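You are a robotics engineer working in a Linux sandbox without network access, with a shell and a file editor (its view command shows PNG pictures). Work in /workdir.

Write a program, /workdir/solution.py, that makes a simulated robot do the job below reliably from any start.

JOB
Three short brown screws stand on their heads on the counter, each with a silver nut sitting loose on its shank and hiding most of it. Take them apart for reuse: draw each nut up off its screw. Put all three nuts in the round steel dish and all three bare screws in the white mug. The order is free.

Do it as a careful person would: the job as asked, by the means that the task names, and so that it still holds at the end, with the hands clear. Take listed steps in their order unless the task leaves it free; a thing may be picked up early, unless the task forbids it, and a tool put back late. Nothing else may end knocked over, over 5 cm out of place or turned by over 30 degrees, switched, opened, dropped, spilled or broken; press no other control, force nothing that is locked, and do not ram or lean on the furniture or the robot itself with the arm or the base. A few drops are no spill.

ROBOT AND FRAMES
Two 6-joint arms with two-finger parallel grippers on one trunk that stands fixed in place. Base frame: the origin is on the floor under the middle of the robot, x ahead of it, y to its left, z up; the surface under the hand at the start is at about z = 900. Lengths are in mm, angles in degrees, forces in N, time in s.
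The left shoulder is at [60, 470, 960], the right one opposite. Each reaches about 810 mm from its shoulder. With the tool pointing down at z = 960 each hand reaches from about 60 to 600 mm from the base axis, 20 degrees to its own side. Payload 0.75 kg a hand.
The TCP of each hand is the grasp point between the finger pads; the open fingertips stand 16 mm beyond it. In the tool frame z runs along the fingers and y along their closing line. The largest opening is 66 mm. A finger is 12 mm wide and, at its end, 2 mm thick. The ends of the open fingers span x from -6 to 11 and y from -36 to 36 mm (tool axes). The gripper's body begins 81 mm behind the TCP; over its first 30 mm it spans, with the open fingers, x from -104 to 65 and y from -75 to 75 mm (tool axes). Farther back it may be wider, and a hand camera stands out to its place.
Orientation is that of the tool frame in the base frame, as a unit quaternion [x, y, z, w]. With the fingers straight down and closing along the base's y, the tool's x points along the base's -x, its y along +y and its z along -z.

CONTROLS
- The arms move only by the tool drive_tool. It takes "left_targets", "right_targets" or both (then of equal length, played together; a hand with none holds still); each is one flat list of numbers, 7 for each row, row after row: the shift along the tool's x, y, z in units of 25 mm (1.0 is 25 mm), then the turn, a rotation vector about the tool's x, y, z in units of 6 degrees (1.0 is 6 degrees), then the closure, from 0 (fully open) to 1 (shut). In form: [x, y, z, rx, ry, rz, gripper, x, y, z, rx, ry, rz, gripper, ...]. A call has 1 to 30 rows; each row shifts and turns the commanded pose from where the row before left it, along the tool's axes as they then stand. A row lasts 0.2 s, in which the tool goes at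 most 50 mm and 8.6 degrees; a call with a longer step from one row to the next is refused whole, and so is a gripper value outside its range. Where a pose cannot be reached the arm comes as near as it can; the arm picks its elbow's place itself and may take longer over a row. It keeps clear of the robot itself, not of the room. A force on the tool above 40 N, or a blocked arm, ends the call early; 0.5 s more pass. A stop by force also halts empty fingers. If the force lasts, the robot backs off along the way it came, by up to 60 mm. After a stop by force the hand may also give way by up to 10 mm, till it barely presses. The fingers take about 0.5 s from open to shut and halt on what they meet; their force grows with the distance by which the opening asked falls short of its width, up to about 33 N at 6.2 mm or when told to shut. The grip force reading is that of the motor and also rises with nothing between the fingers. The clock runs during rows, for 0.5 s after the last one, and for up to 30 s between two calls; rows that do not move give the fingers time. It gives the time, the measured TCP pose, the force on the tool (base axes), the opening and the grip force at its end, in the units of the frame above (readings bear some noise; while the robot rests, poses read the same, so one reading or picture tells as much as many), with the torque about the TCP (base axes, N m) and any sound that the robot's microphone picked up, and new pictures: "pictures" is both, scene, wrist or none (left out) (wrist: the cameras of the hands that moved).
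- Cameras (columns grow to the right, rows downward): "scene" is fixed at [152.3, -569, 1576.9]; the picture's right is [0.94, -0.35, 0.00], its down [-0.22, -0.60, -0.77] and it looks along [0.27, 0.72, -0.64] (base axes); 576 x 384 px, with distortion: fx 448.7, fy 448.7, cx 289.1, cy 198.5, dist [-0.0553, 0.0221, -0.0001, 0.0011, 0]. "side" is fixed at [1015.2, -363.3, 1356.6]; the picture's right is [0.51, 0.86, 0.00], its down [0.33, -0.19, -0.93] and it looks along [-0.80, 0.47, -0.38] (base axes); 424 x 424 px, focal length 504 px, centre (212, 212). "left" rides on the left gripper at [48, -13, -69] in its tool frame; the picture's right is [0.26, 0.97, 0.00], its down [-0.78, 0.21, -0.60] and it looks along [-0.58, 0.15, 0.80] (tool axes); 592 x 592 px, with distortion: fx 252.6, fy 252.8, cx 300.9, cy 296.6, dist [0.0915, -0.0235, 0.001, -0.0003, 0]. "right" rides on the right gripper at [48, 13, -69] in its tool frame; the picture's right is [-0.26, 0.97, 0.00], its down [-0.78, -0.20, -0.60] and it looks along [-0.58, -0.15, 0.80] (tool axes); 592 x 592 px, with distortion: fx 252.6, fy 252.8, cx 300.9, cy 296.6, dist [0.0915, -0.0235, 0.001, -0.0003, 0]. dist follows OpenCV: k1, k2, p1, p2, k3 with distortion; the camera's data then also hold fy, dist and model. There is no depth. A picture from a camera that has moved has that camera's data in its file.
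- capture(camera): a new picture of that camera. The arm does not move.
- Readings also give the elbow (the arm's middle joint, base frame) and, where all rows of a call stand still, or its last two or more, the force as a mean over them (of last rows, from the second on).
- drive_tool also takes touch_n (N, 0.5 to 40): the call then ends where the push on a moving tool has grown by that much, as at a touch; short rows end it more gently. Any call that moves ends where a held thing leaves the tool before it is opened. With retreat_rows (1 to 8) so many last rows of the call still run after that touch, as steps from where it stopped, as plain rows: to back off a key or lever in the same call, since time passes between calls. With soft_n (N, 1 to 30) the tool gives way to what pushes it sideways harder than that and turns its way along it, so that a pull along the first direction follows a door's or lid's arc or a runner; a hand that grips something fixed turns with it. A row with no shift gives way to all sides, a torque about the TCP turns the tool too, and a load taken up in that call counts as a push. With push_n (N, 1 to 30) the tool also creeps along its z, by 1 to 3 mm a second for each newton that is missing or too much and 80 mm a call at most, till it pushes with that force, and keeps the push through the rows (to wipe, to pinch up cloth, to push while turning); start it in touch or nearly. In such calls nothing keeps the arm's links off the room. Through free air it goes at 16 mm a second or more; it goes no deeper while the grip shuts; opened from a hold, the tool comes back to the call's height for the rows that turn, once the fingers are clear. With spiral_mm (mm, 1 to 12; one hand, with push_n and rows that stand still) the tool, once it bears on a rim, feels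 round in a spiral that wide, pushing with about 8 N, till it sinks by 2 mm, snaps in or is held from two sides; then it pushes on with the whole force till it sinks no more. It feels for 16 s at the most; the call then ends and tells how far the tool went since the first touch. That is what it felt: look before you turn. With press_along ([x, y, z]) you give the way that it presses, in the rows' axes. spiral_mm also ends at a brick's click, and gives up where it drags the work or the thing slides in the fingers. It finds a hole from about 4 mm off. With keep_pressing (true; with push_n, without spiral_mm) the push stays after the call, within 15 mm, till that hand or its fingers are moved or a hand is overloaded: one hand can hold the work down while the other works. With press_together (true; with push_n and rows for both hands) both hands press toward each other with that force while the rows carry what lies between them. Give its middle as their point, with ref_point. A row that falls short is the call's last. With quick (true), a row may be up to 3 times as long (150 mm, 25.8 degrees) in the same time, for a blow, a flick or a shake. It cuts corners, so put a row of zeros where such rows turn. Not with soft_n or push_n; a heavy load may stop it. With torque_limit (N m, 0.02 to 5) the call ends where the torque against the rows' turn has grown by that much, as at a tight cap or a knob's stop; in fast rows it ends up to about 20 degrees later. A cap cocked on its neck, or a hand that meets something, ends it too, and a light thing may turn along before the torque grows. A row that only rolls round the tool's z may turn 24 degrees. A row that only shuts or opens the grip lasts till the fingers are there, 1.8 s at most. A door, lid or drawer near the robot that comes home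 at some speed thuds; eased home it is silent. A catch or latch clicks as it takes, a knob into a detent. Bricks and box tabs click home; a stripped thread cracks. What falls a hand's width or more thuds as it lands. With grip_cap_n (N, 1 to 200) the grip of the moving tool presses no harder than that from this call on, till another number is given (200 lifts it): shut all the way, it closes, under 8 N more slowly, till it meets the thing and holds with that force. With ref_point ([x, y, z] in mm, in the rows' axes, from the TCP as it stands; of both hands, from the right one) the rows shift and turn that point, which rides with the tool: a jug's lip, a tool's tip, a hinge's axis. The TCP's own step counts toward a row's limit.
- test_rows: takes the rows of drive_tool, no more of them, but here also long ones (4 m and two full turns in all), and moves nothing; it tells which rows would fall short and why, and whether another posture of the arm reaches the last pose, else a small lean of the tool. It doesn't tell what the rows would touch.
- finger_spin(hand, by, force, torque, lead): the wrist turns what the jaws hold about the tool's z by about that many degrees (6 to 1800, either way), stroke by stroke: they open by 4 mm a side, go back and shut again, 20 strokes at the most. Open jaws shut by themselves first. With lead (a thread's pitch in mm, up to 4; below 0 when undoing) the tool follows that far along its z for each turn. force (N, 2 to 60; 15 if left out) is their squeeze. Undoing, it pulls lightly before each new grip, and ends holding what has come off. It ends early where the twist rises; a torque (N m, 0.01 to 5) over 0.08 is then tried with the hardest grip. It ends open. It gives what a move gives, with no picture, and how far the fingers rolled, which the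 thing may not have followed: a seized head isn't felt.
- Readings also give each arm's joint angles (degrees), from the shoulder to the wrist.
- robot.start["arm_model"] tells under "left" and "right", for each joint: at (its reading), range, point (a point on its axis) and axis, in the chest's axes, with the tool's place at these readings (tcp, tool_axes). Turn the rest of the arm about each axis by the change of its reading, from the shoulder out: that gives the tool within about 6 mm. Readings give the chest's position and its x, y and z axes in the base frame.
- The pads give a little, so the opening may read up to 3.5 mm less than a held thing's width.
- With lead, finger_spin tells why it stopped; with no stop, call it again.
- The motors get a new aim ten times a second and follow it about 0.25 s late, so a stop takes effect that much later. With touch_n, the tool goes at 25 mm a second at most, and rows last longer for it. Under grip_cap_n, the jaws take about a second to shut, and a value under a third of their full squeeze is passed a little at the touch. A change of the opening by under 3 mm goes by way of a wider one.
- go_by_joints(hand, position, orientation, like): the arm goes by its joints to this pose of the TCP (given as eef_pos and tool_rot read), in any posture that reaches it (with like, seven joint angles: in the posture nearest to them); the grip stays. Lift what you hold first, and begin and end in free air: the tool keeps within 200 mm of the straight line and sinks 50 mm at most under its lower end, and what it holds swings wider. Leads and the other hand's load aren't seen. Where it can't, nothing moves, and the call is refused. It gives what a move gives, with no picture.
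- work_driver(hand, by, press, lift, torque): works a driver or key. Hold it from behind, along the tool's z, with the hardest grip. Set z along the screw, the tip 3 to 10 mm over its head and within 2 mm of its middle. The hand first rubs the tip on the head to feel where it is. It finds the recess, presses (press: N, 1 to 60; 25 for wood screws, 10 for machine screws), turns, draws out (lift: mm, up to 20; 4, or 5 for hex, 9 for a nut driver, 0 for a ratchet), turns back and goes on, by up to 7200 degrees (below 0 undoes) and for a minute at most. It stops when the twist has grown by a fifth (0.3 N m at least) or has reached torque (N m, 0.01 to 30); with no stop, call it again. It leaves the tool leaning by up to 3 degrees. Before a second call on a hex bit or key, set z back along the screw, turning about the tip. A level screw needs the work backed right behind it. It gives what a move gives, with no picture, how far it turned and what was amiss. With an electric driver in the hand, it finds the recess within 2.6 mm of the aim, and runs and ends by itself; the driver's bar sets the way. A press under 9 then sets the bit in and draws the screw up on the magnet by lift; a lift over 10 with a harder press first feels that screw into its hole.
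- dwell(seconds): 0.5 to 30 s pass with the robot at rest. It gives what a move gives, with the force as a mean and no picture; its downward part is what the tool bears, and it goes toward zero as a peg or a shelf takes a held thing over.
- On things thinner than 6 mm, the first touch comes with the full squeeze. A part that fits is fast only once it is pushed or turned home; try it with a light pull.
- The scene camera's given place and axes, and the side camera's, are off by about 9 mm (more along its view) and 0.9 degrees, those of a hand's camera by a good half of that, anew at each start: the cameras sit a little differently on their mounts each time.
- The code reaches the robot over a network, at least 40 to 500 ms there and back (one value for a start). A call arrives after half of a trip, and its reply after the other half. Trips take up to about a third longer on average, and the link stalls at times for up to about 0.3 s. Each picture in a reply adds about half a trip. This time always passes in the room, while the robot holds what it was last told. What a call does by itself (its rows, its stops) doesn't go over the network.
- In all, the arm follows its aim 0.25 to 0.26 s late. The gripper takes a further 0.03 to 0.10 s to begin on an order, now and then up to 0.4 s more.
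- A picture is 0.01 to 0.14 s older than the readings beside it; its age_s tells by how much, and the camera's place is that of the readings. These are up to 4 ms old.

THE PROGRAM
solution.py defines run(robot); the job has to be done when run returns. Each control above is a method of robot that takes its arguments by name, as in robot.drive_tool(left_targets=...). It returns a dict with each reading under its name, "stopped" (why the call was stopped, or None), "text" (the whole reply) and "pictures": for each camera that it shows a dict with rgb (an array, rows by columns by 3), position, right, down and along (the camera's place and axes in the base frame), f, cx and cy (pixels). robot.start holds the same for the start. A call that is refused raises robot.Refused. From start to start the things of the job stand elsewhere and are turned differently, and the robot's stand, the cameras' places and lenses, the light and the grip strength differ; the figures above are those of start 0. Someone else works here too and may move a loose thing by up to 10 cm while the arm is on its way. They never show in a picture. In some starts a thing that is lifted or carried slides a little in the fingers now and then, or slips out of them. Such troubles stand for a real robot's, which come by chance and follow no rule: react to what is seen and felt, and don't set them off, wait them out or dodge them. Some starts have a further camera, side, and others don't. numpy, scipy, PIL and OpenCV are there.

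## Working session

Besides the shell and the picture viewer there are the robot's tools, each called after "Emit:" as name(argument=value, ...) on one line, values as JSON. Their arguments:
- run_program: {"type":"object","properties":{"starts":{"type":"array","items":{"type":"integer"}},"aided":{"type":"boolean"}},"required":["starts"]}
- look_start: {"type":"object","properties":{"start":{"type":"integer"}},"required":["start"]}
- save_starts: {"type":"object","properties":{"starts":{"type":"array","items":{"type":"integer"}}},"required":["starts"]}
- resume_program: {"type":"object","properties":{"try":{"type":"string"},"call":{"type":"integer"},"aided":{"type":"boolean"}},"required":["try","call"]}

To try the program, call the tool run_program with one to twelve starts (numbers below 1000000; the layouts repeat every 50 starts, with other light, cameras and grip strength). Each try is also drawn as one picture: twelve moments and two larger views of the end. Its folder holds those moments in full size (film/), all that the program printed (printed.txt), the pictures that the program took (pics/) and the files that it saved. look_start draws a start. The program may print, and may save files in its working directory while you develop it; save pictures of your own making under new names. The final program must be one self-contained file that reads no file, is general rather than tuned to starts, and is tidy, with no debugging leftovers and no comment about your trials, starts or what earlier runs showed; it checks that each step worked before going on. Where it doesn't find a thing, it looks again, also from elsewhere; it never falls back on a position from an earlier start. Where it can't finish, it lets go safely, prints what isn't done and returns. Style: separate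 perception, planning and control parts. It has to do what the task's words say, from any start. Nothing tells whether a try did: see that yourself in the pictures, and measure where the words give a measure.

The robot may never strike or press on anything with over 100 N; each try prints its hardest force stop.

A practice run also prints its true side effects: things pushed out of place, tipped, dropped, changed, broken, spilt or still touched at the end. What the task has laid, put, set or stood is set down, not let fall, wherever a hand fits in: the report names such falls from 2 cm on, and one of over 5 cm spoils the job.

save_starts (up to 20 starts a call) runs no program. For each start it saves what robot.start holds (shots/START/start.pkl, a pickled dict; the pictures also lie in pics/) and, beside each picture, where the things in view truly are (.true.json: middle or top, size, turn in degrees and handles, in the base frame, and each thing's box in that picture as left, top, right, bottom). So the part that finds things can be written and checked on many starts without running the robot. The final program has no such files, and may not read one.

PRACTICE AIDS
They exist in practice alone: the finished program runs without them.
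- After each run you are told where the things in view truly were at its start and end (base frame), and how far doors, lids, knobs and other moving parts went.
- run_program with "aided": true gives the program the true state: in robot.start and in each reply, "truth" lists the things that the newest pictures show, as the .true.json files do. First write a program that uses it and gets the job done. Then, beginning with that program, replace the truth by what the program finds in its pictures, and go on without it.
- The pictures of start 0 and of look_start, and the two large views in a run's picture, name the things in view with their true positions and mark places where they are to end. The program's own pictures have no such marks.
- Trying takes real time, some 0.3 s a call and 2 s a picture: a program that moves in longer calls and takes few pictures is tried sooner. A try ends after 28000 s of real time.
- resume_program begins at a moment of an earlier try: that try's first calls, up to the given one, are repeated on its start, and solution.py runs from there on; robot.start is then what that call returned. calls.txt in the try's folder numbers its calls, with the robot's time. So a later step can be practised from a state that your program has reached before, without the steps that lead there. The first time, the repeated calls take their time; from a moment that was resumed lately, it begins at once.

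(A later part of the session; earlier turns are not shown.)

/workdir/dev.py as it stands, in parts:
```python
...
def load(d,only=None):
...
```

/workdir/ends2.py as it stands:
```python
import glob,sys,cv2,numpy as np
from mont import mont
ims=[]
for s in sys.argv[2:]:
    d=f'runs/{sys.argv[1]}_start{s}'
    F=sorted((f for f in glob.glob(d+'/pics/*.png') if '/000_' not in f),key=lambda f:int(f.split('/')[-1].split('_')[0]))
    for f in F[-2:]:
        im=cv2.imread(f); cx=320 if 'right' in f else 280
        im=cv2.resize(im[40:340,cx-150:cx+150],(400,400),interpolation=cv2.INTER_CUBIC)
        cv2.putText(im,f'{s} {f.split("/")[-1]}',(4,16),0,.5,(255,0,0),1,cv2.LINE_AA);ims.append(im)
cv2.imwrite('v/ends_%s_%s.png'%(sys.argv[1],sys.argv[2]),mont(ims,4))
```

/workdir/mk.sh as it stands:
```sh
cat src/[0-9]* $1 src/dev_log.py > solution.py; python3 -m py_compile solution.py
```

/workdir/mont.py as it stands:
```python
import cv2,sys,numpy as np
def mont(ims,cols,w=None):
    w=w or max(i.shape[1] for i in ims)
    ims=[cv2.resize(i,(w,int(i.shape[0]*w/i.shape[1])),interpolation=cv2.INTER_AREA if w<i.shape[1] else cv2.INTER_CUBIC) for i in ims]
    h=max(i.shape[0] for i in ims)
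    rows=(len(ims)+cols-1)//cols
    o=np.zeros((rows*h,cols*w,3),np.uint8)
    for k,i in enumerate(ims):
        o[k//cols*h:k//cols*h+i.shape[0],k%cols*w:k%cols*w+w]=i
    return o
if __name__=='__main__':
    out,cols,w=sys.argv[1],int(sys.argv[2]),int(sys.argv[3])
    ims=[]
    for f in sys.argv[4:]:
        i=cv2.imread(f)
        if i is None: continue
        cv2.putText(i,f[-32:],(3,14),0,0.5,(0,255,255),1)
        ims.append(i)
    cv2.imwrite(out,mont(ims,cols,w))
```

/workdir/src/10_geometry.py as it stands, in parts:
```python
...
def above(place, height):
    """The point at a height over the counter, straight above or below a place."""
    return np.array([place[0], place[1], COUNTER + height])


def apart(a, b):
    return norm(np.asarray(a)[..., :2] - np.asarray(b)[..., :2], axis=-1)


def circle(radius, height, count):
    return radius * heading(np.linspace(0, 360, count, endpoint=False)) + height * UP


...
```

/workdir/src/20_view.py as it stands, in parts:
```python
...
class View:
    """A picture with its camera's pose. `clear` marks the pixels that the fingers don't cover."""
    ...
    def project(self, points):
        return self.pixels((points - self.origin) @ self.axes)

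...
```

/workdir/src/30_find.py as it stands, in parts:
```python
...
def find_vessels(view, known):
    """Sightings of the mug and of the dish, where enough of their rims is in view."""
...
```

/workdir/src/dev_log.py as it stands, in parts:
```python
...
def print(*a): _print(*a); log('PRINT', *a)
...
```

Emit:
run_program(starts=[32,33,34,35,36,37,38,39,40,41,42,43])

```text
start 32: the program ran to its end; ended at 570 s after 280 calls; force stops 0; side effects: none; picture: runs/027_start32/film.png
truly, at the start (base frame, mm): nut middle [440.0, -160.0, 910.0], turned -90.0 degrees; steel parts dish middle [409.0, 131.0, 921.0], turned -14.0 degrees; tube screw middle [440.0, -160.0, 911.0], turned -90.0 degrees; enamel mug middle [313.0, -29.0, 940.0], turned -163.0 degrees; nut middle [310.0, -150.0, 910.0], turned -90.0 degrees; tube screw middle [310.0, -150.0, 911.0], turned -90.0 degrees; nut middle [400.0, 260.0, 910.0], turned -90.0 degrees; tube screw middle [400.0, 260.0, 911.0], turned -90.0 degrees
truly, at the end (base frame, mm): nut middle [395.0, 158.0, 918.0], turned -45.0 degrees; steel parts dish middle [409.0, 131.0, 921.0], turned -14.0 degrees; tube screw middle [338.0, -18.0, 916.0], turned -117.0 degrees; enamel mug middle [313.0, -29.0, 940.0], turned -163.0 degrees; nut middle [434.0, 114.0, 918.0], turned -47.0 degrees; tube screw middle [323.0, 1.0, 911.0], turned 59.0 degrees; nut middle [408.0, 131.0, 918.0], turned -106.0 degrees; tube screw middle [338.0, -47.0, 911.0], turned -168.0 degrees; lid middle [440.0, -555.0, 1110.0], turned -90.0 degrees; water bottle middle [440.0, -555.0, 1006.0], turned -90.0 degrees; stove kettle middle [345.0, -705.0, 1012.0], turned 180.0 degrees; flat screwdriver middle [677.0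, 437.0, 912.0], turned 32.0 degrees; cross-head screwdriver middle [726.0, 330.0, 913.0], turned 16.0 degrees
All nuts are in the dish.
All screws are in the mug.

start 33: the program ran to its end; ended at 497 s after 245 calls; force stops 0; side effects: none; picture: runs/027_start33/film.png
truly, at the start (base frame, mm): nut middle [540.0, -210.0, 910.0], turned -90.0 degrees; steel parts dish middle [438.0, 62.0, 921.0], turned -10.0 degrees; tube screw middle [540.0, -210.0, 911.0], turned -90.0 degrees; enamel mug middle [541.0, -99.0, 940.0], turned 8.0 degrees; nut middle [410.0, -200.0, 910.0], turned -90.0 degrees; tube screw middle [410.0, -200.0, 911.0], turned -90.0 degrees; nut middle [500.0, 210.0, 910.0], turned -90.0 degrees; tube screw middle [500.0, 210.0, 911.0], turned -90.0 degrees
truly, at the end (base frame, mm): nut middle [471.0, 62.0, 918.0], turned -66.0 degrees; steel parts dish middle [438.0, 62.0, 921.0], turned -10.0 degrees; tube screw middle [529.0, -78.0, 916.0], turned -36.0 degrees; enamel mug middle [541.0, -99.0, 940.0], turned 8.0 degrees; nut middle [427.0, 47.0, 918.0], turned -66.0 degrees; tube screw middle [531.0, -99.0, 915.0], turned -72.0 degrees; nut middle [423.0, 88.0, 918.0], turned -107.0 degrees; lid middle [540.0, -605.0, 1110.0], turned -90.0 degrees; water bottle middle [540.0, -605.0, 1006.0], turned -90.0 degrees; kettle lid middle [428.0, -755.0, 1037.0], turned 180.0 degrees; stove kettle middle [445.0, -755.0, 1012.0], turned 180.0 degrees
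All nuts are in the dish.
All screws are in the mug.

start 34: the program ran to its end; ended at 594 s after 295 calls; force stops 0; side effects: none; picture: runs/027_start34/film.png
truly, at the start (base frame, mm): nut middle [540.0, -210.0, 910.0], turned -90.0 degrees; steel parts dish middle [470.0, 89.0, 921.0], turned 95.0 degrees; tube screw middle [540.0, -210.0, 911.0], turned -90.0 degrees; enamel mug middle [576.0, -95.0, 940.0], turned -15.0 degrees; nut middle [410.0, -200.0, 910.0], turned -90.0 degrees; tube screw middle [410.0, -200.0, 911.0], turned -90.0 degrees; nut middle [500.0, 210.0, 910.0], turned -90.0 degrees; tube screw middle [500.0, 210.0, 911.0], turned -90.0 degrees
truly, at the end (base frame, mm): nut middle [484.0, 116.0, 918.0], turned -42.0 degrees; steel parts dish middle [470.0, 89.0, 921.0], turned 95.0 degrees; tube screw middle [578.0, -75.0, 916.0], turned -153.0 degrees; enamel mug middle [577.0, -95.0, 940.0], turned -15.0 degrees; nut middle [465.0, 79.0, 918.0], turned -66.0 degrees; tube screw middle [538.0, -81.0, 911.0], turned -127.0 degrees; nut middle [443.0, 104.0, 918.0], turned -103.0 degrees; tube screw middle [560.0, -86.0, 915.0], turned -32.0 degrees; water bottle middle [540.0, -605.0, 1006.0], turned -90.0 degrees; kettle lid middle [428.0, -755.0, 1037.0], turned 180.0 degrees; stove kettle middle [445.0, -755.0, 1012.0], turned 180.0 degrees
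Setback with a screw: it isn't where it was.
All nuts are in the dish.
All screws are in the mug.

start 35: the program ran to its end; ended at 473 s after 246 calls; force stops 0; side effects: none; picture: runs/027_start35/film.png
truly, at the start (base frame, mm): nut middle [440.0, -210.0, 910.0], turned -90.0 degrees; steel parts dish middle [284.0, 9.0, 921.0], turned 6.0 degrees; tube screw middle [440.0, -210.0, 911.0], turned -90.0 degrees; enamel mug middle [471.0, -105.0, 940.0], turned 7.0 degrees; nut middle [310.0, -200.0, 910.0], turned -90.0 degrees; tube screw middle [310.0, -200.0, 911.0], turned -90.0 degrees; nut middle [400.0, 210.0, 910.0], turned -90.0 degrees; tube screw middle [400.0, 210.0, 911.0], turned -90.0 degrees
truly, at the end (base frame, mm): nut middle [286.0, 40.0, 918.0], turned -115.0 degrees; steel parts dish middle [284.0, 9.0, 921.0], turned 6.0 degrees; tube screw middle [465.0, -85.0, 916.0], turned -89.0 degrees; enamel mug middle [471.0, -105.0, 940.0], turned 7.0 degrees; nut middle [284.0, -21.0, 918.0], turned -55.0 degrees; tube screw middle [458.0, -121.0, 916.0], turned -116.0 degrees; nut middle [284.0, 8.0, 918.0], turned -126.0 degrees; tube screw middle [454.0, -100.0, 915.0], turned 177.0 degrees; lid middle [440.0, -605.0, 1110.0], turned -90.0 degrees; water bottle middle [440.0, -605.0, 1006.0], turned -90.0 degrees; kettle lid middle [328.0, -755.0, 1037.0], turned 180.0 degrees; flat screwdriver middle [677.0, 387.0, 912.0], turned 32.0 degrees; stove kettle middle [345.0, -755.0, 1012.0], turned 180.0 degrees; cross-head screwdriver middle [726.0, 280.0, 913.0], turned 16.0 degrees
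All nuts are in the dish.
All screws are in the mug.

start 36: the program ran to its end; ended at 579 s after 294 calls; force stops 0; side effects: none; picture: runs/027_start36/film.png
truly, at the start (base frame, mm): nut middle [490.0, -260.0, 910.0], turned -90.0 degrees; steel parts dish middle [518.0, 31.0, 921.0], turned -82.0 degrees; tube screw middle [490.0, -260.0, 911.0], turned -90.0 degrees; enamel mug middle [360.0, -175.0, 940.0], turned 4.0 degrees; nut middle [360.0, -250.0, 910.0], turned -90.0 degrees; tube screw middle [360.0, -250.0, 911.0], turned -90.0 degrees; nut middle [450.0, 160.0, 910.0], turned -90.0 degrees; tube screw middle [450.0, 160.0, 911.0], turned -90.0 degrees
truly, at the end (base frame, mm): nut middle [492.0, 45.0, 918.0], turned -44.0 degrees; steel parts dish middle [518.0, 31.0, 921.0], turned -82.0 degrees; tube screw middle [357.0, -166.0, 914.0], turned -25.0 degrees; enamel mug middle [360.0, -175.0, 940.0], turned 4.0 degrees; nut middle [518.0, 31.0, 918.0], turned -133.0 degrees; tube screw middle [345.0, -176.0, 915.0], turned -134.0 degrees; nut middle [537.0, 53.0, 918.0], turned -103.0 degrees; lid middle [490.0, -655.0, 1110.0], turned -90.0 degrees; water bottle middle [490.0, -655.0, 1006.0], turned -90.0 degrees
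Setback with a nut: it isn't where it was.
All nuts are in the dish.
All screws are in the mug.

start 37: the program ran to its end; ended at 536 s after 292 calls; force stops 0; side effects: none; picture: runs/027_start37/film.png
truly, at the start (base frame, mm): nut middle [490.0, -110.0, 910.0], turned -90.0 degrees; steel parts dish middle [410.0, 160.0, 921.0], turned 103.0 degrees; tube screw middle [490.0, -110.0, 911.0], turned -90.0 degrees; enamel mug middle [487.0, -29.0, 940.0], turned -163.0 degrees; nut middle [360.0, -100.0, 910.0], turned -90.0 degrees; tube screw middle [360.0, -100.0, 911.0], turned -90.0 degrees; nut middle [450.0, 310.0, 910.0], turned -90.0 degrees; tube screw middle [450.0, 310.0, 911.0], turned -90.0 degrees; lid middle [490.0, -505.0, 1110.0], turned -90.0 degrees; kettle lid middle [378.0, -655.0, 1037.0], turned 180.0 degrees; water bottle middle [490.0, -505.0, 1006.0], turned -90.0 degrees; stove kettle middle [395.0, -655.0, 1012.0], turned 180.0 degrees; kitchen scale tare button middle [599.0, -695.0, 919.0], slid to -0.0 (shut 0.0, open 2.0)
truly, at the end (base frame, mm): nut middle [383.0, 189.0, 918.0], turned -101.0 degrees; steel parts dish middle [410.0, 160.0, 921.0], turned 103.0 degrees; tube screw middle [510.0, -33.0, 915.0], turned -10.0 degrees; enamel mug middle [487.0, -29.0, 940.0], turned -163.0 degrees; nut middle [408.0, 162.0, 918.0], turned -41.0 degrees; tube screw middle [520.0, -7.0, 915.0], turned -120.0 degrees; nut middle [438.0, 142.0, 918.0], turned -101.0 degrees; tube screw middle [494.0, -2.0, 915.0], turned -103.0 degrees; lid middle [490.0, -505.0, 1110.0], turned -90.0 degrees; water bottle middle [490.0, -505.0, 1006.0], turned -90.0 degrees; kettle lid middle [378.0, -655.0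, 1037.0], turned 180.0 degrees; stove kettle middle [395.0, -655.0, 1012.0], turned 180.0 degrees
truly, parts that move: kitchen scale tare button slides from 0 (shut) to 2 (open) mm: -0 at the start, -0 to -0 on the way, -0 at the end
All nuts are in the dish.
All screws are in the mug.

start 38: the program ran to its end; ended at 568 s after 284 calls; force stops 1, the hardest at 40 N; side effects: none; picture: runs/027_start38/film.png
truly, at the start (base frame, mm): nut middle [490.0, -210.0, 910.0], turned -90.0 degrees; steel parts dish middle [454.0, 82.0, 921.0], turned -73.0 degrees; tube screw middle [490.0, -210.0, 911.0], turned -90.0 degrees; enamel mug middle [506.0, -97.0, 940.0], turned -149.0 degrees; nut middle [360.0, -200.0, 910.0], turned -90.0 degrees; tube screw middle [360.0, -200.0, 911.0], turned -90.0 degrees; nut middle [450.0, 210.0, 910.0], turned -90.0 degrees; tube screw middle [450.0, 210.0, 911.0], turned -90.0 degrees
truly, at the end (base frame, mm): nut middle [438.0, 107.0, 918.0], turned -44.0 degrees; steel parts dish middle [454.0, 82.0, 921.0], turned -73.0 degrees; tube screw middle [536.0, -93.0, 916.0], turned -94.0 degrees; enamel mug middle [506.0, -98.0, 940.0], turned -148.0 degrees; nut middle [448.0, 68.0, 918.0], turned -64.0 degrees; tube screw middle [540.0, -74.0, 915.0], turned -99.0 degrees; nut middle [483.0, 82.0, 918.0], turned -105.0 degrees; tube screw middle [523.0, -66.0, 916.0], turned -104.0 degrees; water bottle middle [490.0, -605.0, 1006.0], turned -90.0 degrees; kettle lid middle [378.0, -755.0, 1037.0], turned 180.0 degrees; stove kettle middle [395.0, -755.0, 1012.0], turned 180.0 degrees
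All nuts are in the dish.
All screws are in the mug.

start 39: the program ran to its end; ended at 551 s after 281 calls; force stops 0; side effects: none; picture: runs/027_start39/film.png
truly, at the start (base frame, mm): nut middle [540.0, -160.0, 910.0], turned -90.0 degrees; steel parts dish middle [398.0, 120.0, 921.0], turned 87.0 degrees; tube screw middle [540.0, -160.0, 911.0], turned -90.0 degrees; enamel mug middle [426.0, -57.0, 940.0], turned 89.0 degrees; nut middle [410.0, -150.0, 910.0], turned -90.0 degrees; tube screw middle [410.0, -150.0, 911.0], turned -90.0 degrees; nut middle [500.0, 260.0, 910.0], turned -90.0 degrees; tube screw middle [500.0, 260.0, 911.0], turned -90.0 degrees; kettle lid middle [428.0, -705.0, 1037.0], turned 180.0 degrees; stove kettle middle [445.0, -705.0, 1012.0], turned 180.0 degrees; lid middle [540.0, -555.0, 1110.0], turned -90.0 degrees; water bottle middle [540.0, -555.0, 1006.0], turned -90.0 degrees
truly, at the end (base frame, mm): nut middle [374.0, 134.0, 918.0], turned -108.0 degrees; steel parts dish middle [398.0, 120.0, 921.0], turned 87.0 degrees; tube screw middle [515.0, -92.0, 914.0], turned -23.0 degrees; enamel mug middle [521.0, -74.0, 940.0], turned 92.0 degrees; nut middle [384.0, 94.0, 918.0], turned -61.0 degrees; nut middle [399.0, 119.0, 918.0], turned -108.0 degrees; lid middle [540.0, -555.0, 1110.0], turned -90.0 degrees; water bottle middle [540.0, -555.0, 1006.0], turned -90.0 degrees; kettle lid middle [428.0, -705.0, 1037.0], turned 180.0 degrees; stove kettle middle [445.0, -705.0, 1012.0], turned 180.0 degrees
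All nuts are in the dish.
All screws are in the mug.

start 40: the program ran to its end; ended at 502 s after 252 calls; force stops 0; side effects: none; picture: runs/027_start40/film.png
truly, at the start (base frame, mm): nut middle [490.0, -210.0, 910.0], turned -90.0 degrees; steel parts dish middle [395.0, 84.0, 921.0], turned -58.0 degrees; tube screw middle [490.0, -210.0, 911.0], turned -90.0 degrees; enamel mug middle [394.0, -80.0, 940.0], turned -2.0 degrees; nut middle [360.0, -200.0, 910.0], turned -90.0 degrees; tube screw middle [360.0, -200.0, 911.0], turned -90.0 degrees; nut middle [450.0, 210.0, 910.0], turned -90.0 degrees; tube screw middle [450.0, 210.0, 911.0], turned -90.0 degrees
truly, at the end (base frame, mm): nut middle [406.0, 100.0, 918.0], turned -61.0 degrees; steel parts dish middle [395.0, 84.0, 921.0], turned -58.0 degrees; tube screw middle [395.0, -63.0, 911.0], turned -25.0 degrees; enamel mug middle [394.0, -80.0, 940.0], turned -2.0 degrees; nut middle [386.0, 69.0, 918.0], turned -62.0 degrees; tube screw middle [379.0, -82.0, 915.0], turned -82.0 degrees; nut middle [369.0, 97.0, 918.0], turned -108.0 degrees; tube screw middle [357.0, -86.0, 911.0], turned -17.0 degrees; lid middle [490.0, -605.0, 1110.0], turned -90.0 degrees; water bottle middle [490.0, -605.0, 1006.0], turned -90.0 degrees; kettle lid middle [378.0, -755.0, 1037.0], turned 180.0 degrees; stove kettle middle [395.0, -755.0, 1012.0], turned 180.0 degrees; flat screwdriver middle [727.0, 387.0, 912.0], turned 32.0 degrees
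All nuts are in the dish.
All screws are in the mug.

start 41: the program ran to its end; ended at 575 s after 316 calls; force stops 0; side effects: none; picture: runs/027_start41/film.png
truly, at the start (base frame, mm): nut middle [540.0, -160.0, 910.0], turned -90.0 degrees; steel parts dish middle [380.0, 206.0, 921.0], turned 100.0 degrees; tube screw middle [540.0, -160.0, 911.0], turned -90.0 degrees; enamel mug middle [518.0, -69.0, 940.0], turned -3.0 degrees; nut middle [410.0, -150.0, 910.0], turned -90.0 degrees; tube screw middle [410.0, -150.0, 911.0], turned -90.0 degrees; nut middle [500.0, 260.0, 910.0], turned -90.0 degrees; tube screw middle [500.0, 260.0, 911.0], turned -90.0 degrees; lid middle [540.0, -555.0, 1110.0], turned -90.0 degrees; kettle lid middle [428.0, -705.0, 1037.0], turned 180.0 degrees; water bottle middle [540.0, -555.0, 1006.0], turned -90.0 degrees; stove kettle middle [445.0, -705.0, 1012.0], turned 180.0 degrees
truly, at the end (base frame, mm): nut middle [408.0, 190.0, 918.0], turned -100.0 degrees; steel parts dish middle [380.0, 206.0, 921.0], turned 100.0 degrees; tube screw middle [523.0, -64.0, 916.0], turned -141.0 degrees; enamel mug middle [518.0, -69.0, 940.0], turned -3.0 degrees; nut middle [381.0, 203.0, 918.0], turned -40.0 degrees; tube screw middle [504.0, -64.0, 915.0], turned -92.0 degrees; nut middle [354.0, 221.0, 918.0], turned -99.0 degrees; lid middle [540.0, -555.0, 1110.0], turned -90.0 degrees; water bottle middle [540.0, -555.0, 1006.0], turned -90.0 degrees; kettle lid middle [428.0, -705.0, 1037.0], turned 180.0 degrees; stove kettle middle [445.0, -705.0, 1012.0], turned 180.0 degrees
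Setback with a nut: it isn't where it was.
All nuts are in the dish.
All screws are in the mug.

start 42: the program ran to its end; ended at 730 s after 346 calls; force stops 0; side effects: none; picture: runs/027_start42/film.png
truly, at the start (base frame, mm): nut middle [490.0, -210.0, 910.0], turned -90.0 degrees; steel parts dish middle [392.0, 92.0, 921.0], turned 76.0 degrees; tube screw middle [490.0, -210.0, 911.0], turned -90.0 degrees; enamel mug middle [456.0, -97.0, 940.0], turned -140.0 degrees; nut middle [360.0, -200.0, 910.0], turned -90.0 degrees; tube screw middle [360.0, -200.0, 911.0], turned -90.0 degrees; nut middle [450.0, 210.0, 910.0], turned -90.0 degrees; tube screw middle [450.0, 210.0, 911.0], turned -90.0 degrees
truly, at the end (base frame, mm): nut middle [421.0, 91.0, 918.0], turned -60.0 degrees; steel parts dish middle [392.0, 92.0, 921.0], turned 76.0 degrees; tube screw middle [487.0, -82.0, 916.0], turned -90.0 degrees; enamel mug middle [455.0, -96.0, 940.0], turned -140.0 degrees; nut middle [383.0, 77.0, 918.0], turned -60.0 degrees; tube screw middle [474.0, -95.0, 915.0], turned -60.0 degrees; nut middle [377.0, 118.0, 918.0], turned -108.0 degrees; tube screw middle [469.0, -67.0, 915.0], turned -110.0 degrees; lid middle [490.0, -605.0, 1110.0], turned -90.0 degrees; water bottle middle [490.0, -605.0, 1006.0], turned -90.0 degrees; kettle lid middle [378.0, -755.0, 1037.0], turned 180.0 degrees; stove kettle middle [395.0, -755.0, 1012.0], turned 180.0 degrees; flat screwdriver middle [727.0, 387.0, 912.0], turned 32.0 degrees
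Setback with a screw: it isn't where it was.
All nuts are in the dish.
All screws are in the mug.

start 43: the program ran to its end; ended at 533 s after 282 calls; force stops 0; side effects: none; picture: runs/027_start43/film.png
truly, at the start (base frame, mm): nut middle [490.0, -260.0, 910.0], turned -90.0 degrees; steel parts dish middle [522.0, 8.0, 921.0], turned -170.0 degrees; tube screw middle [490.0, -260.0, 911.0], turned -90.0 degrees; enamel mug middle [335.0, -151.0, 940.0], turned -30.0 degrees; nut middle [360.0, -250.0, 910.0], turned -90.0 degrees; tube screw middle [360.0, -250.0, 911.0], turned -90.0 degrees; nut middle [450.0, 160.0, 910.0], turned -90.0 degrees; tube screw middle [450.0, 160.0, 911.0], turned -90.0 degrees
truly, at the end (base frame, mm): nut middle [500.0, 19.0, 918.0], turned -44.0 degrees; steel parts dish middle [522.0, 8.0, 921.0], turned -170.0 degrees; tube screw middle [373.0, -165.0, 916.0], turned -101.0 degrees; enamel mug middle [407.0, -171.0, 940.0], turned -32.0 degrees; nut middle [515.0, -6.0, 918.0], turned -75.0 degrees; tube screw middle [393.0, -166.0, 915.0], turned -104.0 degrees; nut middle [535.0, 19.0, 918.0], turned -104.0 degrees; tube screw middle [412.0, -162.0, 916.0], turned -57.0 degrees; lid middle [490.0, -655.0, 1110.0], turned -90.0 degrees; water bottle middle [490.0, -655.0, 1006.0], turned -90.0 degrees
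All nuts are in the dish.
All screws are in the mug.
```

```bash
cd /workdir && sed -i 's/im\[40:340,cx-150:cx+150\],(400,400)/im[0:320,cx-160:cx+160],(320,320)/; s/mont(ims,4)/mont(ims,6)/' ends2.py && python3 ends2.py 027 32 33 34 35 36 37 38 39 40 41 42 43; head -5 runs/027_start38/calls.txt; grep -n -B3 -A3 -i "stop\|force" runs/027_start38/calls.txt | cut -c1-260; grep -il "thud" runs/027_*/calls.txt
```

```text
1 3.5 s drive_tool
2 7.3 s drive_tool
3 9.5 s drive_tool
4 9.8 s capture
5 12.3 s drive_tool
```

View /workdir/v/ends_027_32.png

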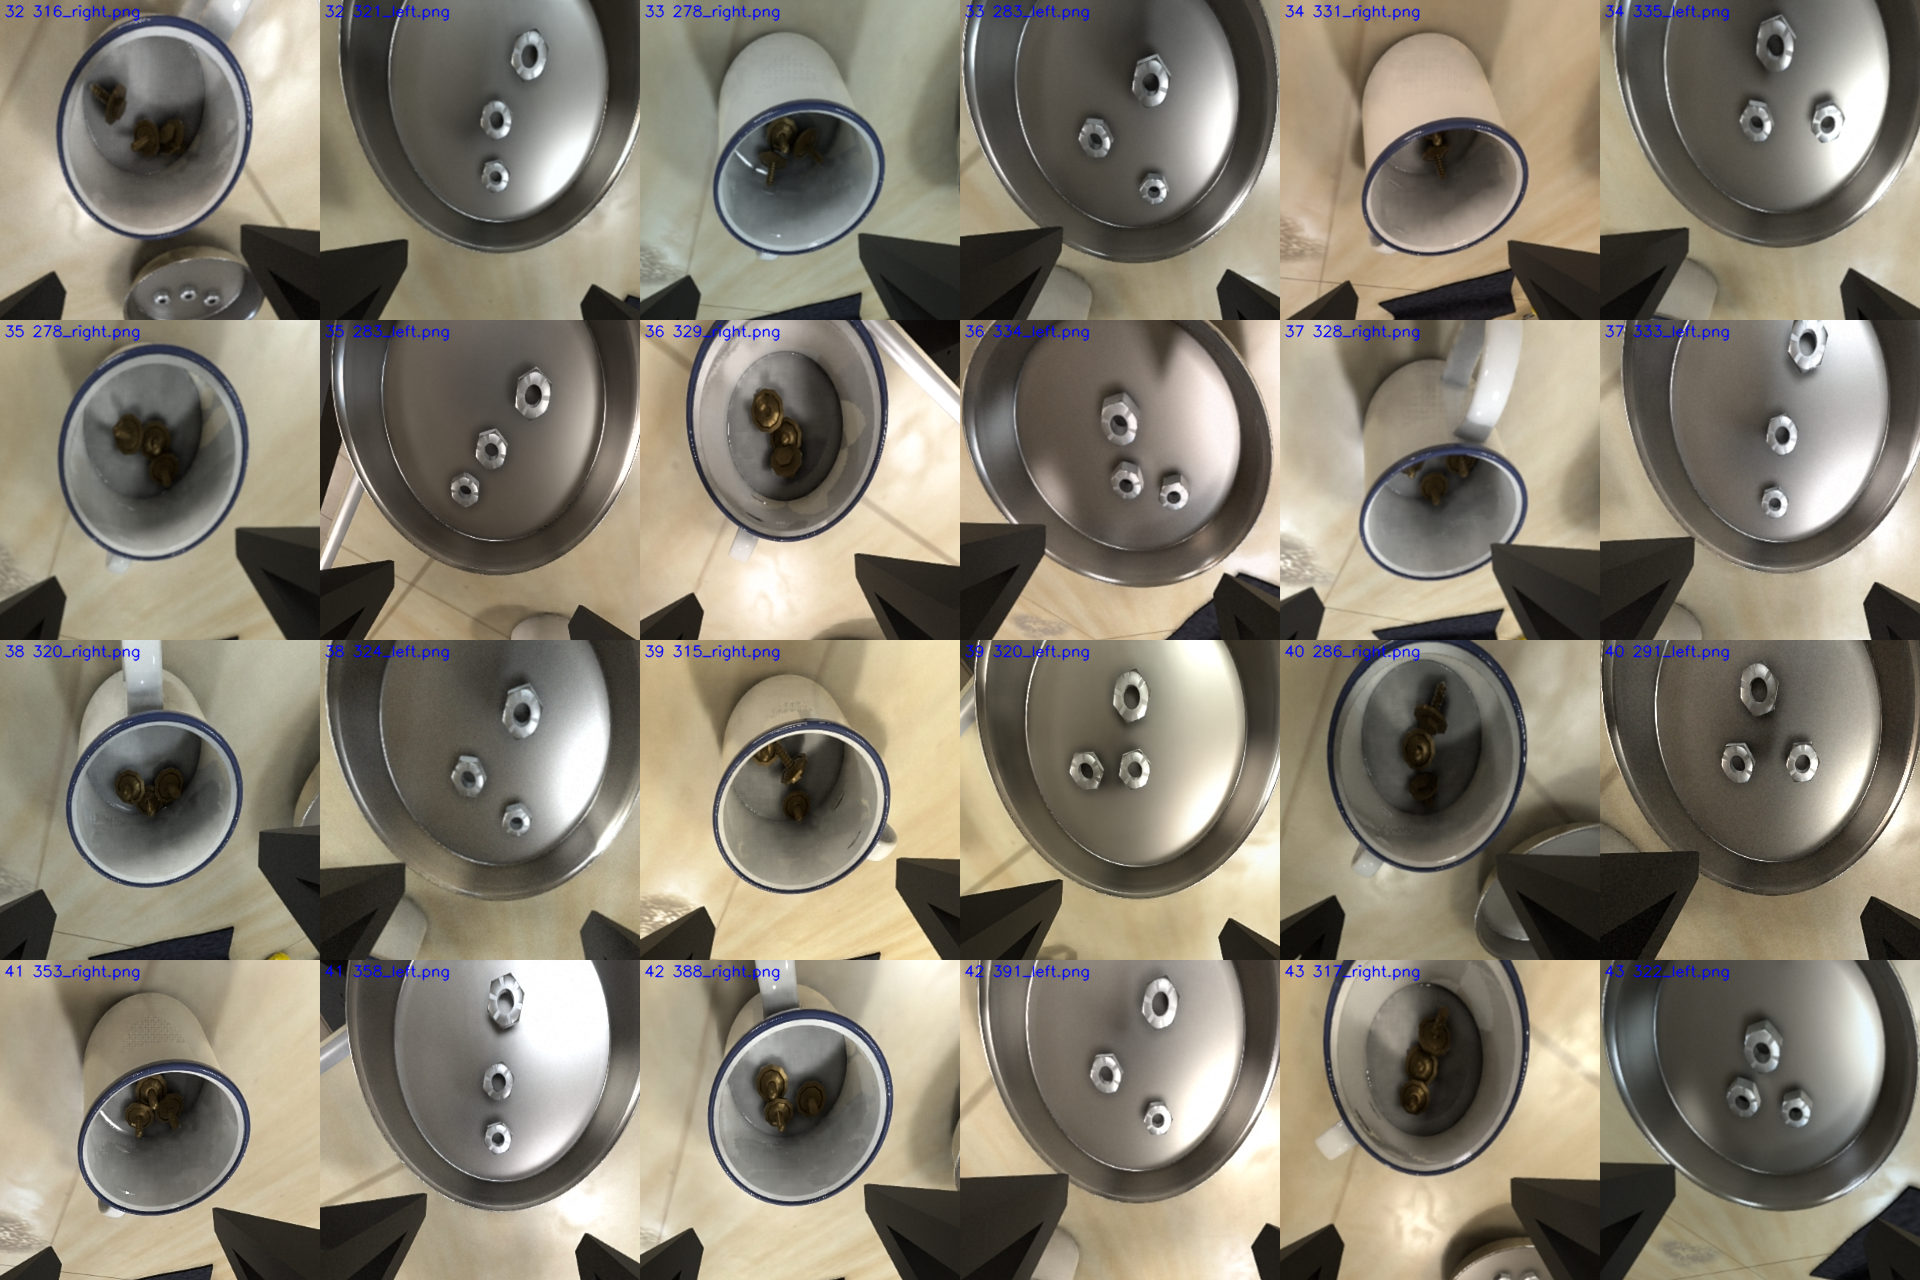

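```bash
cd /workdir && cp solution.py final27.py && cp -r src src_bak27 && sh mk.sh
```

```text
(no output)
```

Emit:
run_program(starts=[38,39,43])

```text
start 38: the program ran to its end; ended at 577 s after 286 calls; force stops 0; side effects: none; picture: runs/028_start38/film.png
truly, at the start (base frame, mm): nut middle [490.0, -210.0, 910.0], turned -90.0 degrees; steel parts dish middle [454.0, 82.0, 921.0], turned -73.0 degrees; tube screw middle [490.0, -210.0, 911.0], turned -90.0 degrees; enamel mug middle [506.0, -97.0, 940.0], turned -149.0 degrees; nut middle [360.0, -200.0, 910.0], turned -90.0 degrees; tube screw middle [360.0, -200.0, 911.0], turned -90.0 degrees; nut middle [450.0, 210.0, 910.0], turned -90.0 degrees; tube screw middle [450.0, 210.0, 911.0], turned -90.0 degrees
truly, at the end (base frame, mm): nut middle [437.0, 108.0, 918.0], turned -45.0 degrees; steel parts dish middle [454.0, 82.0, 921.0], turned -73.0 degrees; tube screw middle [527.0, -68.0, 915.0], turned -48.0 degrees; enamel mug middle [506.0, -97.0, 940.0], turned -149.0 degrees; nut middle [450.0, 71.0, 918.0], turned -66.0 degrees; tube screw middle [512.0, -98.0, 911.0], turned -28.0 degrees; nut middle [485.0, 81.0, 918.0], turned -103.0 degrees; tube screw middle [541.0, -86.0, 915.0], turned 122.0 degrees; water bottle middle [490.0, -605.0, 1006.0], turned -90.0 degrees; kettle lid middle [378.0, -755.0, 1037.0], turned 180.0 degrees; stove kettle middle [395.0, -755.0, 1012.0], turned 180.0 degrees; flat screwdriver middle [727.0, 387.0, 912.0], turned 32.0 degrees
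All nuts are in the dish.
All screws are in the mug.

start 39: the program ran to its end; ended at 541 s after 285 calls; force stops 0; side effects: none; picture: runs/028_start39/film.png
truly, at the start (base frame, mm): nut middle [540.0, -160.0, 910.0], turned -90.0 degrees; steel parts dish middle [398.0, 120.0, 921.0], turned 87.0 degrees; tube screw middle [540.0, -160.0, 911.0], turned -90.0 degrees; enamel mug middle [426.0, -57.0, 940.0], turned 89.0 degrees; nut middle [410.0, -150.0, 910.0], turned -90.0 degrees; tube screw middle [410.0, -150.0, 911.0], turned -90.0 degrees; nut middle [500.0, 260.0, 910.0], turned -90.0 degrees; tube screw middle [500.0, 260.0, 911.0], turned -90.0 degrees; kettle lid middle [428.0, -705.0, 1037.0], turned 180.0 degrees; stove kettle middle [445.0, -705.0, 1012.0], turned 180.0 degrees; lid middle [540.0, -555.0, 1110.0], turned -90.0 degrees; water bottle middle [540.0, -555.0, 1006.0], turned -90.0 degrees
truly, at the end (base frame, mm): nut middle [369.0, 149.0, 918.0], turned -108.0 degrees; steel parts dish middle [398.0, 120.0, 921.0], turned 87.0 degrees; tube screw middle [428.0, -44.0, 916.0], turned -32.0 degrees; enamel mug middle [426.0, -57.0, 940.0], turned 89.0 degrees; nut middle [384.0, 98.0, 918.0], turned -119.0 degrees; nut middle [428.0, 117.0, 918.0], turned -107.0 degrees; lid middle [540.0, -555.0, 1110.0], turned -90.0 degrees; water bottle middle [540.0, -555.0, 1006.0], turned -90.0 degrees; kettle lid middle [428.0, -705.0, 1037.0], turned 180.0 degrees; stove kettle middle [445.0, -705.0, 1012.0], turned 180.0 degrees
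All nuts are in the dish.
All screws are in the mug.

start 43: the program ran to its end; ended at 528 s after 275 calls; force stops 0; side effects: none; picture: runs/028_start43/film.png
truly, at the start (base frame, mm): nut middle [490.0, -260.0, 910.0], turned -90.0 degrees; steel parts dish middle [522.0, 8.0, 921.0], turned -170.0 degrees; tube screw middle [490.0, -260.0, 911.0], turned -90.0 degrees; enamel mug middle [335.0, -151.0, 940.0], turned -30.0 degrees; nut middle [360.0, -250.0, 910.0], turned -90.0 degrees; tube screw middle [360.0, -250.0, 911.0], turned -90.0 degrees; nut middle [450.0, 160.0, 910.0], turned -90.0 degrees; tube screw middle [450.0, 160.0, 911.0], turned -90.0 degrees
truly, at the end (base frame, mm): nut middle [498.0, 18.0, 918.0], turned -45.0 degrees; steel parts dish middle [522.0, 8.0, 921.0], turned -170.0 degrees; tube screw middle [322.0, -154.0, 914.0], turned -72.0 degrees; enamel mug middle [334.0, -152.0, 940.0], turned -30.0 degrees; nut middle [515.0, -6.0, 918.0], turned -75.0 degrees; tube screw middle [300.0, -158.0, 915.0], turned -70.0 degrees; nut middle [534.0, 25.0, 918.0], turned -104.0 degrees; tube screw middle [324.0, -140.0, 915.0], turned -118.0 degrees; lid middle [490.0, -655.0, 1110.0], turned -90.0 degrees; water bottle middle [490.0, -655.0, 1006.0], turned -90.0 degrees
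All nuts are in the dish.
All screws are in the mug.
```

```bash
cd /workdir && cp final27.py solution.py && md5sum solution.py; grep -n -B8 -A5 "passed its limit" runs/028_start38/log.txt | cut -c1-190; for s in 39 43; do echo == $s; grep -n -B9 -A6 "> find_vessel" runs/028_start$s/log.txt | cut -c1-160; done
```

```text
aa019fefc70df83b1d1513b5351b422d  solution.py
== 39
== 43
```

```bash
cd /workdir && ls runs/027_start39/pics | head -8; cat runs/027_start39/pics/$(ls runs/027_start39/pics | grep json | sed -n 8p) | head -c 700; echo; for r in 027 028; do awk '{printf "%s", ($4=="capture")?"|":"d"}' runs/${r}_start38/calls.txt; echo; done
```

```text
000_left.json
000_left.png
000_right.json
000_right.png
000_scene.json
000_scene.png
000_side.json
000_side.png
{"position": [340.4, -286.9, 1183.9], "right": [0.2295, 0.9679, 0.1023], "down": [0.4336, -0.1958, 0.8796], "along": [0.8715, -0.1575, -0.4646], "f": 252.6, "cx": 300.9, "cy": 296.6, "fy": 252.8, "dist": [0.0915, -0.0235, 0.001, -0.0003, 0], "model": "radial", "age_s": 0.019}
ddd|dd||d|d|d|d|d|d|dd|d|d|d|d|d|d|dd|d|dd|d|d|d|ddd|dd|d|dddddd|ddd|d|dd|d|d|d|dddd|d|ddddd|ddd|d|dd|d|d|d|ddd|dd|ddddddd|d|dd|d|d|d|d|d|dddd|dd|ddddd|dddd||dd|d|d|d|d|dddd|d|ddddd|dddd|d|dd|d|d|d|ddd|dd|d|ddddd|ddd|d|dd|d|d|d|d|ddddd|dddddddd||dd|d|d|d|d|d|d|dddd|dd|ddddd|ddd|ddd|d
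ddd|dd||d|d|d|d|d|d|dd|d|d|d|d|d|d|dd|d|dd|d|d|d|d|d|ddd|dd|dd|ddddd|ddd|d|dd|d|d|d|dddd|d|ddddd|ddd|d|dd|d|d|d|d|d|ddd|dd|ddddddd|d|dd|d|d|d|d|dddd|dd|ddddd|dddd|d|dd|d|d|d|d|d|d|dddd|d|ddddd|dddd|d|dd|d|d|d|ddd|dd|d|ddddd|ddd|d|dd|d|d|d|ddddd|dddddddd|d|dd|d|d|d|dddd|d|ddddd|dd|ddd|d
```

```bash
cd /workdir && for r in 027 028; do awk '{if($4=="capture") printf "| "; else printf "%d:%.1f ", $1, $2-t; t=$2}' runs/${r}_start38/calls.txt; echo; echo; done; cat > t63.py <<'E'
from dev import *
import json
for s,old,new in((39,(426,-71),(521.5,-88)),(43,(323,-144),(395,-163.5))):
    d=f'runs/027_start{s}';last=None
    F=sorted((f for f in glob.glob(d+'/pics/*.png') if '/000_' not in f),key=lambda f:int(f.split('/')[-1].split('_')[0]))
    rows=[]
    for f in F:
        p=json.load(open(f[:-3]+'json'));p['rgb']=cv2.imread(f)[...,::-1];v=View(p)
        m=find_vessels(v,{}).get('mug');w=m and('old' if apart(m.place,old)<apart(m.place,new) else 'new')
        rows.append((f.split('/')[-1],v.origin,w))
        if w=='new':break
    k=max(i for i,r in enumerate(rows) if r[2]=='old')
    print(s,*rows[k-1:],sep='\n  ')
E
python3 t63.py
```

```text
1:3.5 2:3.8 3:2.2 | 5:2.5 6:2.2 | | 9:3.6 | 11:3.7 | 13:3.7 | 15:3.9 | 17:4.0 | 19:4.2 | 21:5.9 22:2.2 | 24:3.5 | 26:4.1 | 28:3.7 | 30:3.8 | 32:4.1 | 34:3.8 | 36:14.3 37:3.4 | 39:4.3 | 41:2.3 42:2.4 | 44:2.6 | 46:2.4 | 48:2.6 | 50:1.5 51:2.4 52:1.8 | 54:2.9 55:3.4 | 57:4.2 | 59:1.7 60:1.8 61:1.9 62:1.2 63:1.8 64:2.0 | 66:4.8 67:1.7 68:3.4 | 70:4.1 | 72:2.2 73:2.4 | 75:2.4 | 77:2.4 | 79:2.4 | 81:1.5 82:1.8 83:3.2 84:3.2 | 86:3.1 | 88:1.7 89:2.4 90:2.0 91:1.2 92:3.3 | 94:3.0 95:1.4 96:2.6 | 98:5.3 | 100:2.4 101:2.5 | 103:2.6 | 105:2.6 | 107:2.9 | 109:1.5 110:2.4 111:1.8 | 113:3.7 114:3.6 | 116:4.1 117:2.0 118:1.2 119:1.8 120:3.5 121:4.6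 122:4.6 | 124:4.3 | 126:2.6 127:2.8 | 129:2.5 | 131:2.6 | 133:2.5 | 135:1.7 | 137:1.6 | 139:1.5 140:1.8 141:2.9 142:2.8 | 144:3.0 145:2.8 | 147:1.7 148:1.8 149:2.0 150:1.2 151:2.0 | 153:4.2 154:2.4 155:4.0 156:3.8 | | 159:2.3 160:2.4 | 162:1.9 | 164:2.7 | 166:2.5 | 168:1.8 | 170:1.4 171:1.8 172:3.3 173:3.0 | 175:2.6 | 177:1.7 178:2.6 179:2.0 180:1.2 181:3.3 | 183:2.5 184:2.0 185:4.4 186:3.7 | 188:5.2 | 190:2.5 191:2.4 | 193:2.7 | 195:2.5 | 197:2.5 | 199:1.5 200:2.4 201:1.8 | 203:3.0 204:2.6 | 206:4.3 | 208:1.7 209:1.8 210:2.0 211:1.2 212:2.0 | 214:5.0 215:1.7 216:2.6 | 218:4.4 | 220:2.4 221:2.5 | 223:2.4 | 225:2.4 | 227:2.4 | 229:1.7 | 231:1.4 232:1.8 233:5.0 234:2.9 235:2.8 | 237:3.9 238:2.2 239:1.2 240:1.9 241:5.3 242:2.6 243:4.6 244:4.4 | | 247:2.7 248:2.4 | 250:2.4 | 252:2.4 | 254:2.2 | 256:1.8 | 258:2.0 | 260:1.6 | 262:1.4 263:1.8 264:3.2 265:3.0 | 267:2.4 268:2.0 | 270:1.7 271:2.7 272:2.0 273:1.2 274:3.1 | 276:2.3 277:1.2 278:2.4 | 280:9.5 281:4.3 282:4.1 | 284:12.3 

1:3.5 2:3.8 3:2.2 | 5:2.5 6:2.2 | | 9:3.4 | 11:3.7 | 13:3.7 | 15:3.7 | 17:4.1 | 19:4.2 | 21:5.6 22:2.2 | 24:3.6 | 26:4.5 | 28:3.7 | 30:4.2 | 32:4.2 | 34:3.8 | 36:13.2 37:3.4 | 39:4.2 | 41:2.0 42:2.4 | 44:2.6 | 46:2.5 | 48:2.5 | 50:1.7 | 52:1.6 | 54:1.5 55:2.4 56:1.8 | 58:2.7 59:3.2 | 61:3.4 62:3.0 | 64:1.7 65:1.8 66:2.0 67:1.2 68:2.5 | 70:4.6 71:1.1 72:3.5 | 74:4.0 | 76:2.3 77:2.4 | 79:2.4 | 81:2.4 | 83:2.5 | 85:1.5 86:1.8 87:3.2 88:3.2 | 90:3.1 | 92:1.6 93:2.4 94:2.4 95:1.2 96:3.2 | 98:2.8 99:1.2 100:2.8 | 102:5.2 | 104:2.4 105:2.4 | 107:2.7 | 109:2.0 | 111:2.5 | 113:1.7 | 115:1.6 | 117:1.5 118:2.4 119:1.8 | 121:3.4 122:3.6 | 124:4.1 125:2.0 126:1.2 127:1.8 128:3.4 129:4.6 130:4.7 | 132:4.6 | 134:2.5 135:2.6 | 137:2.5 | 139:2.0 | 141:2.3 | 143:1.6 | 145:1.5 146:1.8 147:2.8 148:2.8 | 150:2.6 151:2.8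 | 153:1.7 154:1.8 155:2.2 156:1.2 157:2.6 | 159:4.4 160:2.7 161:4.0 162:3.8 | 164:3.9 | 166:2.4 167:2.4 | 169:2.4 | 171:2.4 | 173:2.5 | 175:1.6 | 177:1.6 | 179:1.7 | 181:1.3 182:1.8 183:4.9 184:3.4 | 186:2.7 | 188:1.7 189:2.5 190:1.8 191:1.2 192:3.0 | 194:2.0 195:2.0 196:4.4 197:3.6 | 199:6.2 | 201:2.8 202:2.4 | 204:2.6 | 206:2.5 | 208:2.6 | 210:1.5 211:2.4 212:1.9 | 214:3.1 215:2.6 | 217:4.1 | 219:1.7 220:1.8 221:2.0 222:1.2 223:2.6 | 225:5.2 226:1.2 227:2.6 | 229:4.2 | 231:2.3 232:2.4 | 234:2.4 | 236:2.4 | 238:2.5 | 240:1.4 241:1.8 242:5.2 243:2.8 244:2.8 | 246:4.2 247:1.9 248:1.2 249:1.8 250:5.6 251:2.8 252:4.6 253:4.4 | 255:4.2 | 257:2.5 258:2.4 | 260:2.4 | 262:2.5 | 264:2.4 | 266:1.4 267:1.8 268:5.0 269:3.6 | 271:2.8 | 273:1.7 274:2.6 275:2.0 276:1.2 277:3.2 | 279:2.0 280:2.2 | 282:11.4 283:4.4 284:4.3 | 286:15.3 

39
  ('039_left.png', array([ 293.3,   29.7, 1194. ]), 'old')
  ('042_left.png', array([ 348. ,   43. , 1129.3]), 'old')
  ('044_left.png', array([ 365. ,  163.7, 1145. ]), None)
  ('047_left.png', array([ 470.5,  273.9, 1104.8]), None)
  ('049_left.png', array([ 453.6,  272.8, 1093.1]), None)
  ('053_left.png', array([ 451.9,  270.7, 1059.9]), None)
  ('055_left.png', array([ 452.4,  269.6, 1034.6]), None)
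  ('058_left.png', array([ 452.8,  270.3, 1011.2]), None)
  ('060_left.png', array([452.2, 270.8, 994.6]), None)
  ('065_left.png', array([ 453.6,  270.7, 1037.1]), None)
  ('069_left.png', array([ 353.9,  147.7, 1101.9]), None)
  ('071_left.png', array([ 355. ,  145.9, 1038.3]), None)
  ('079_left.png', array([ 356. ,  144.6, 1034.8]), None)
  ('084_left.png', array([ 477.2,  275.4, 1099.6]), None)
  ('086_left.png', array([ 454.9,  269. , 1098.3]), None)
  ('090_left.png', array([ 452.2,  267.6, 1061.1]), None)
  ('092_left.png', array([ 451.6,  270.1, 1036.7]), None)
  ('094_left.png', array([ 452.5,  267.6, 1014.6]), None)
  ('096_left.png', array([451.7, 268.8, 998.3]), None)
  ('104_left.png', array([ 311.2,   57. , 1100.4]), None)
  ('114_right.png', array([ 306. ,  -44.9, 1084.2]), None)
  ('116_right.png', array([ 303.1,  -35.2, 1087.5]), None)
  ('120_right.png', array([ 308.5,  -25.8, 1052.2]), None)
  ('122_right.png', array([ 308.7,  -21.7, 1021.3]), None)
  ('124_right.png', array([ 310.9,  -19.9, 1010.6]), None)
  ('126_right.png', array([310.3, -20.6, 986.4]), None)
  ('132_right.png', array([ 371.5, -107. , 1091.1]), None)
  ('134_right.png', array([ 330.1, -162.4, 1198.3]), None)
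  ('138_left.png', array([ 301. ,   23.8, 1177.1]), 'new')
43
  ('041_left.png', array([ 418.4,  118.4, 1121.8]), None)
  ('044_left.png', array([ 260.9,   11.1, 1109.6]), 'old')
  ('048_right.png', array([ 340.4, -266.5, 1099.5]), None)
  ('051_right.png', array([ 321.7, -267.1, 1100.8]), None)
  ('054_right.png', array([ 320. , -266. , 1060.8]), None)
  ('057_right.png', array([ 319.7, -265.8, 1032.1]), None)
  ('059_right.png', array([ 320.1, -265.2, 1009.2]), None)
  ('061_right.png', array([ 319.5, -263.7,  993.2]), None)
  ('066_right.png', array([ 319.7, -264.3, 1039.2]), None)
  ('071_right.png', array([ 422.2,  -87.2, 1071.7]), None)
  ('073_right.png', array([ 443.6,  -64.9, 1014.6]), None)
  ('080_right.png', array([ 439.8,  -65.9, 1008.5]), None)
  ('085_right.png', array([ 338.3, -269.7, 1100.7]), None)
  ('088_right.png', array([ 318.9, -265.7, 1100.9]), None)
  ('090_right.png', array([ 328.1, -277.3, 1097.4]), 'new')
```

```bash
cd /workdir && cat > solution.py <<'E'
def run(robot):
    s = robot.start
    print(s["stopped"], {k: s[k] for k in s if k.endswith(("eef_pos", "contact_force", "joint angles", "opening"))})
E
python3 - <<'E'
from dev import *
import json
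ims=[]
for s,old,new,ns in((39,(426,-71),(521.5,-88),('104_left','114_right','126_right','132_right')),(43,(323,-144),(395,-163.5),('066_right','080_right','085_right','088_right'))):
    for n in ns:
        f=f'runs/027_start{s}/pics/{n}.png';p=json.load(open(f[:-3]+'json'));im=cv2.imread(f);p['rgb']=im[...,::-1];v=View(p)
        for c,col in((old,(0,0,255)),(new,(0,200,0))):
            for q in v.project(above(c,0)+circle(43,80,36)):cv2.circle(im,tuple(int(x) for x in np.clip(q,-999,1999)),3,col,-1)
        cv2.putText(im,f'{s} {n}',(5,25),0,.9,(255,0,0),2);ims.append(cv2.resize(im,(380,380)))
cv2.imwrite('v/mugmove.png',mont(ims,4))
E
```

```text
(no output)
```

Emit:
resume_program(try="027_start38", call=267)

```text
start 38: the program ran to its end; ended at 518 s after 0 calls; force stops 1, the hardest at 40 N; side effects: mount screw is still touched; picture: runs/029_start38/film.png
truly, at the start (base frame, mm): nut middle [490.0, -210.0, 910.0], turned -90.0 degrees; steel parts dish middle [454.0, 82.0, 921.0], turned -73.0 degrees; tube screw middle [490.0, -210.0, 911.0], turned -90.0 degrees; enamel mug middle [506.0, -97.0, 940.0], turned -149.0 degrees; nut middle [360.0, -200.0, 910.0], turned -90.0 degrees; tube screw middle [360.0, -200.0, 911.0], turned -90.0 degrees; nut middle [450.0, 210.0, 910.0], turned -90.0 degrees; tube screw middle [450.0, 210.0, 911.0], turned -90.0 degrees
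truly, at the end (base frame, mm): nut middle [438.0, 107.0, 918.0], turned -44.0 degrees; steel parts dish middle [454.0, 82.0, 921.0], turned -73.0 degrees; tube screw middle [536.0, -93.0, 916.0], turned -94.0 degrees; enamel mug middle [506.0, -98.0, 940.0], turned -148.0 degrees; nut middle [448.0, 68.0, 918.0], turned -64.0 degrees; tube screw middle [539.0, -74.0, 915.0], turned -99.0 degrees; nut middle [483.0, 82.0, 918.0], turned -105.0 degrees; tube screw middle [514.0, -98.0, 1014.0], turned -111.0 degrees; black rag middle [804.0, 103.0, 910.0], its own corners [[648.0, 118.0, 903.0], [797.0, -45.0, 903.0], [963.0, 110.0, 901.0], [803.0, 154.0, 908.0]], 60% lying open; medium spare capacitor middle [920.0, -95.0, 915.0], turned 50.0 degrees; cross-head screwdriver middle [776.0, 280.0, 913.0], turned 16.0 degrees; large spare capacitor middle [935.0, -30.0, 920.0], turned -90.0 degrees; medium spare capacitor middle [945.0, -130.0, 915.0], turned 120.0 degrees
None {'left_eef_pos': [314.3, 387.7, 1169.2], 'left_contact_force': [2.9, -1.4, 0.7], 'left_opening': 14.0, 'left_joint angles': [18.3, -19.4, 0.0, 89.2, -0.5, 101.7, 18.1], 'right_eef_pos': [512.3, -103.0, 1033.5], 'right_contact_force': [-18.3, -13.5, -6.9], 'right_opening': 4.2, 'right_joint angles': [35.0, 35.7, 0.0, 44.7, 12.1, 81.5, -32.5]}
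```

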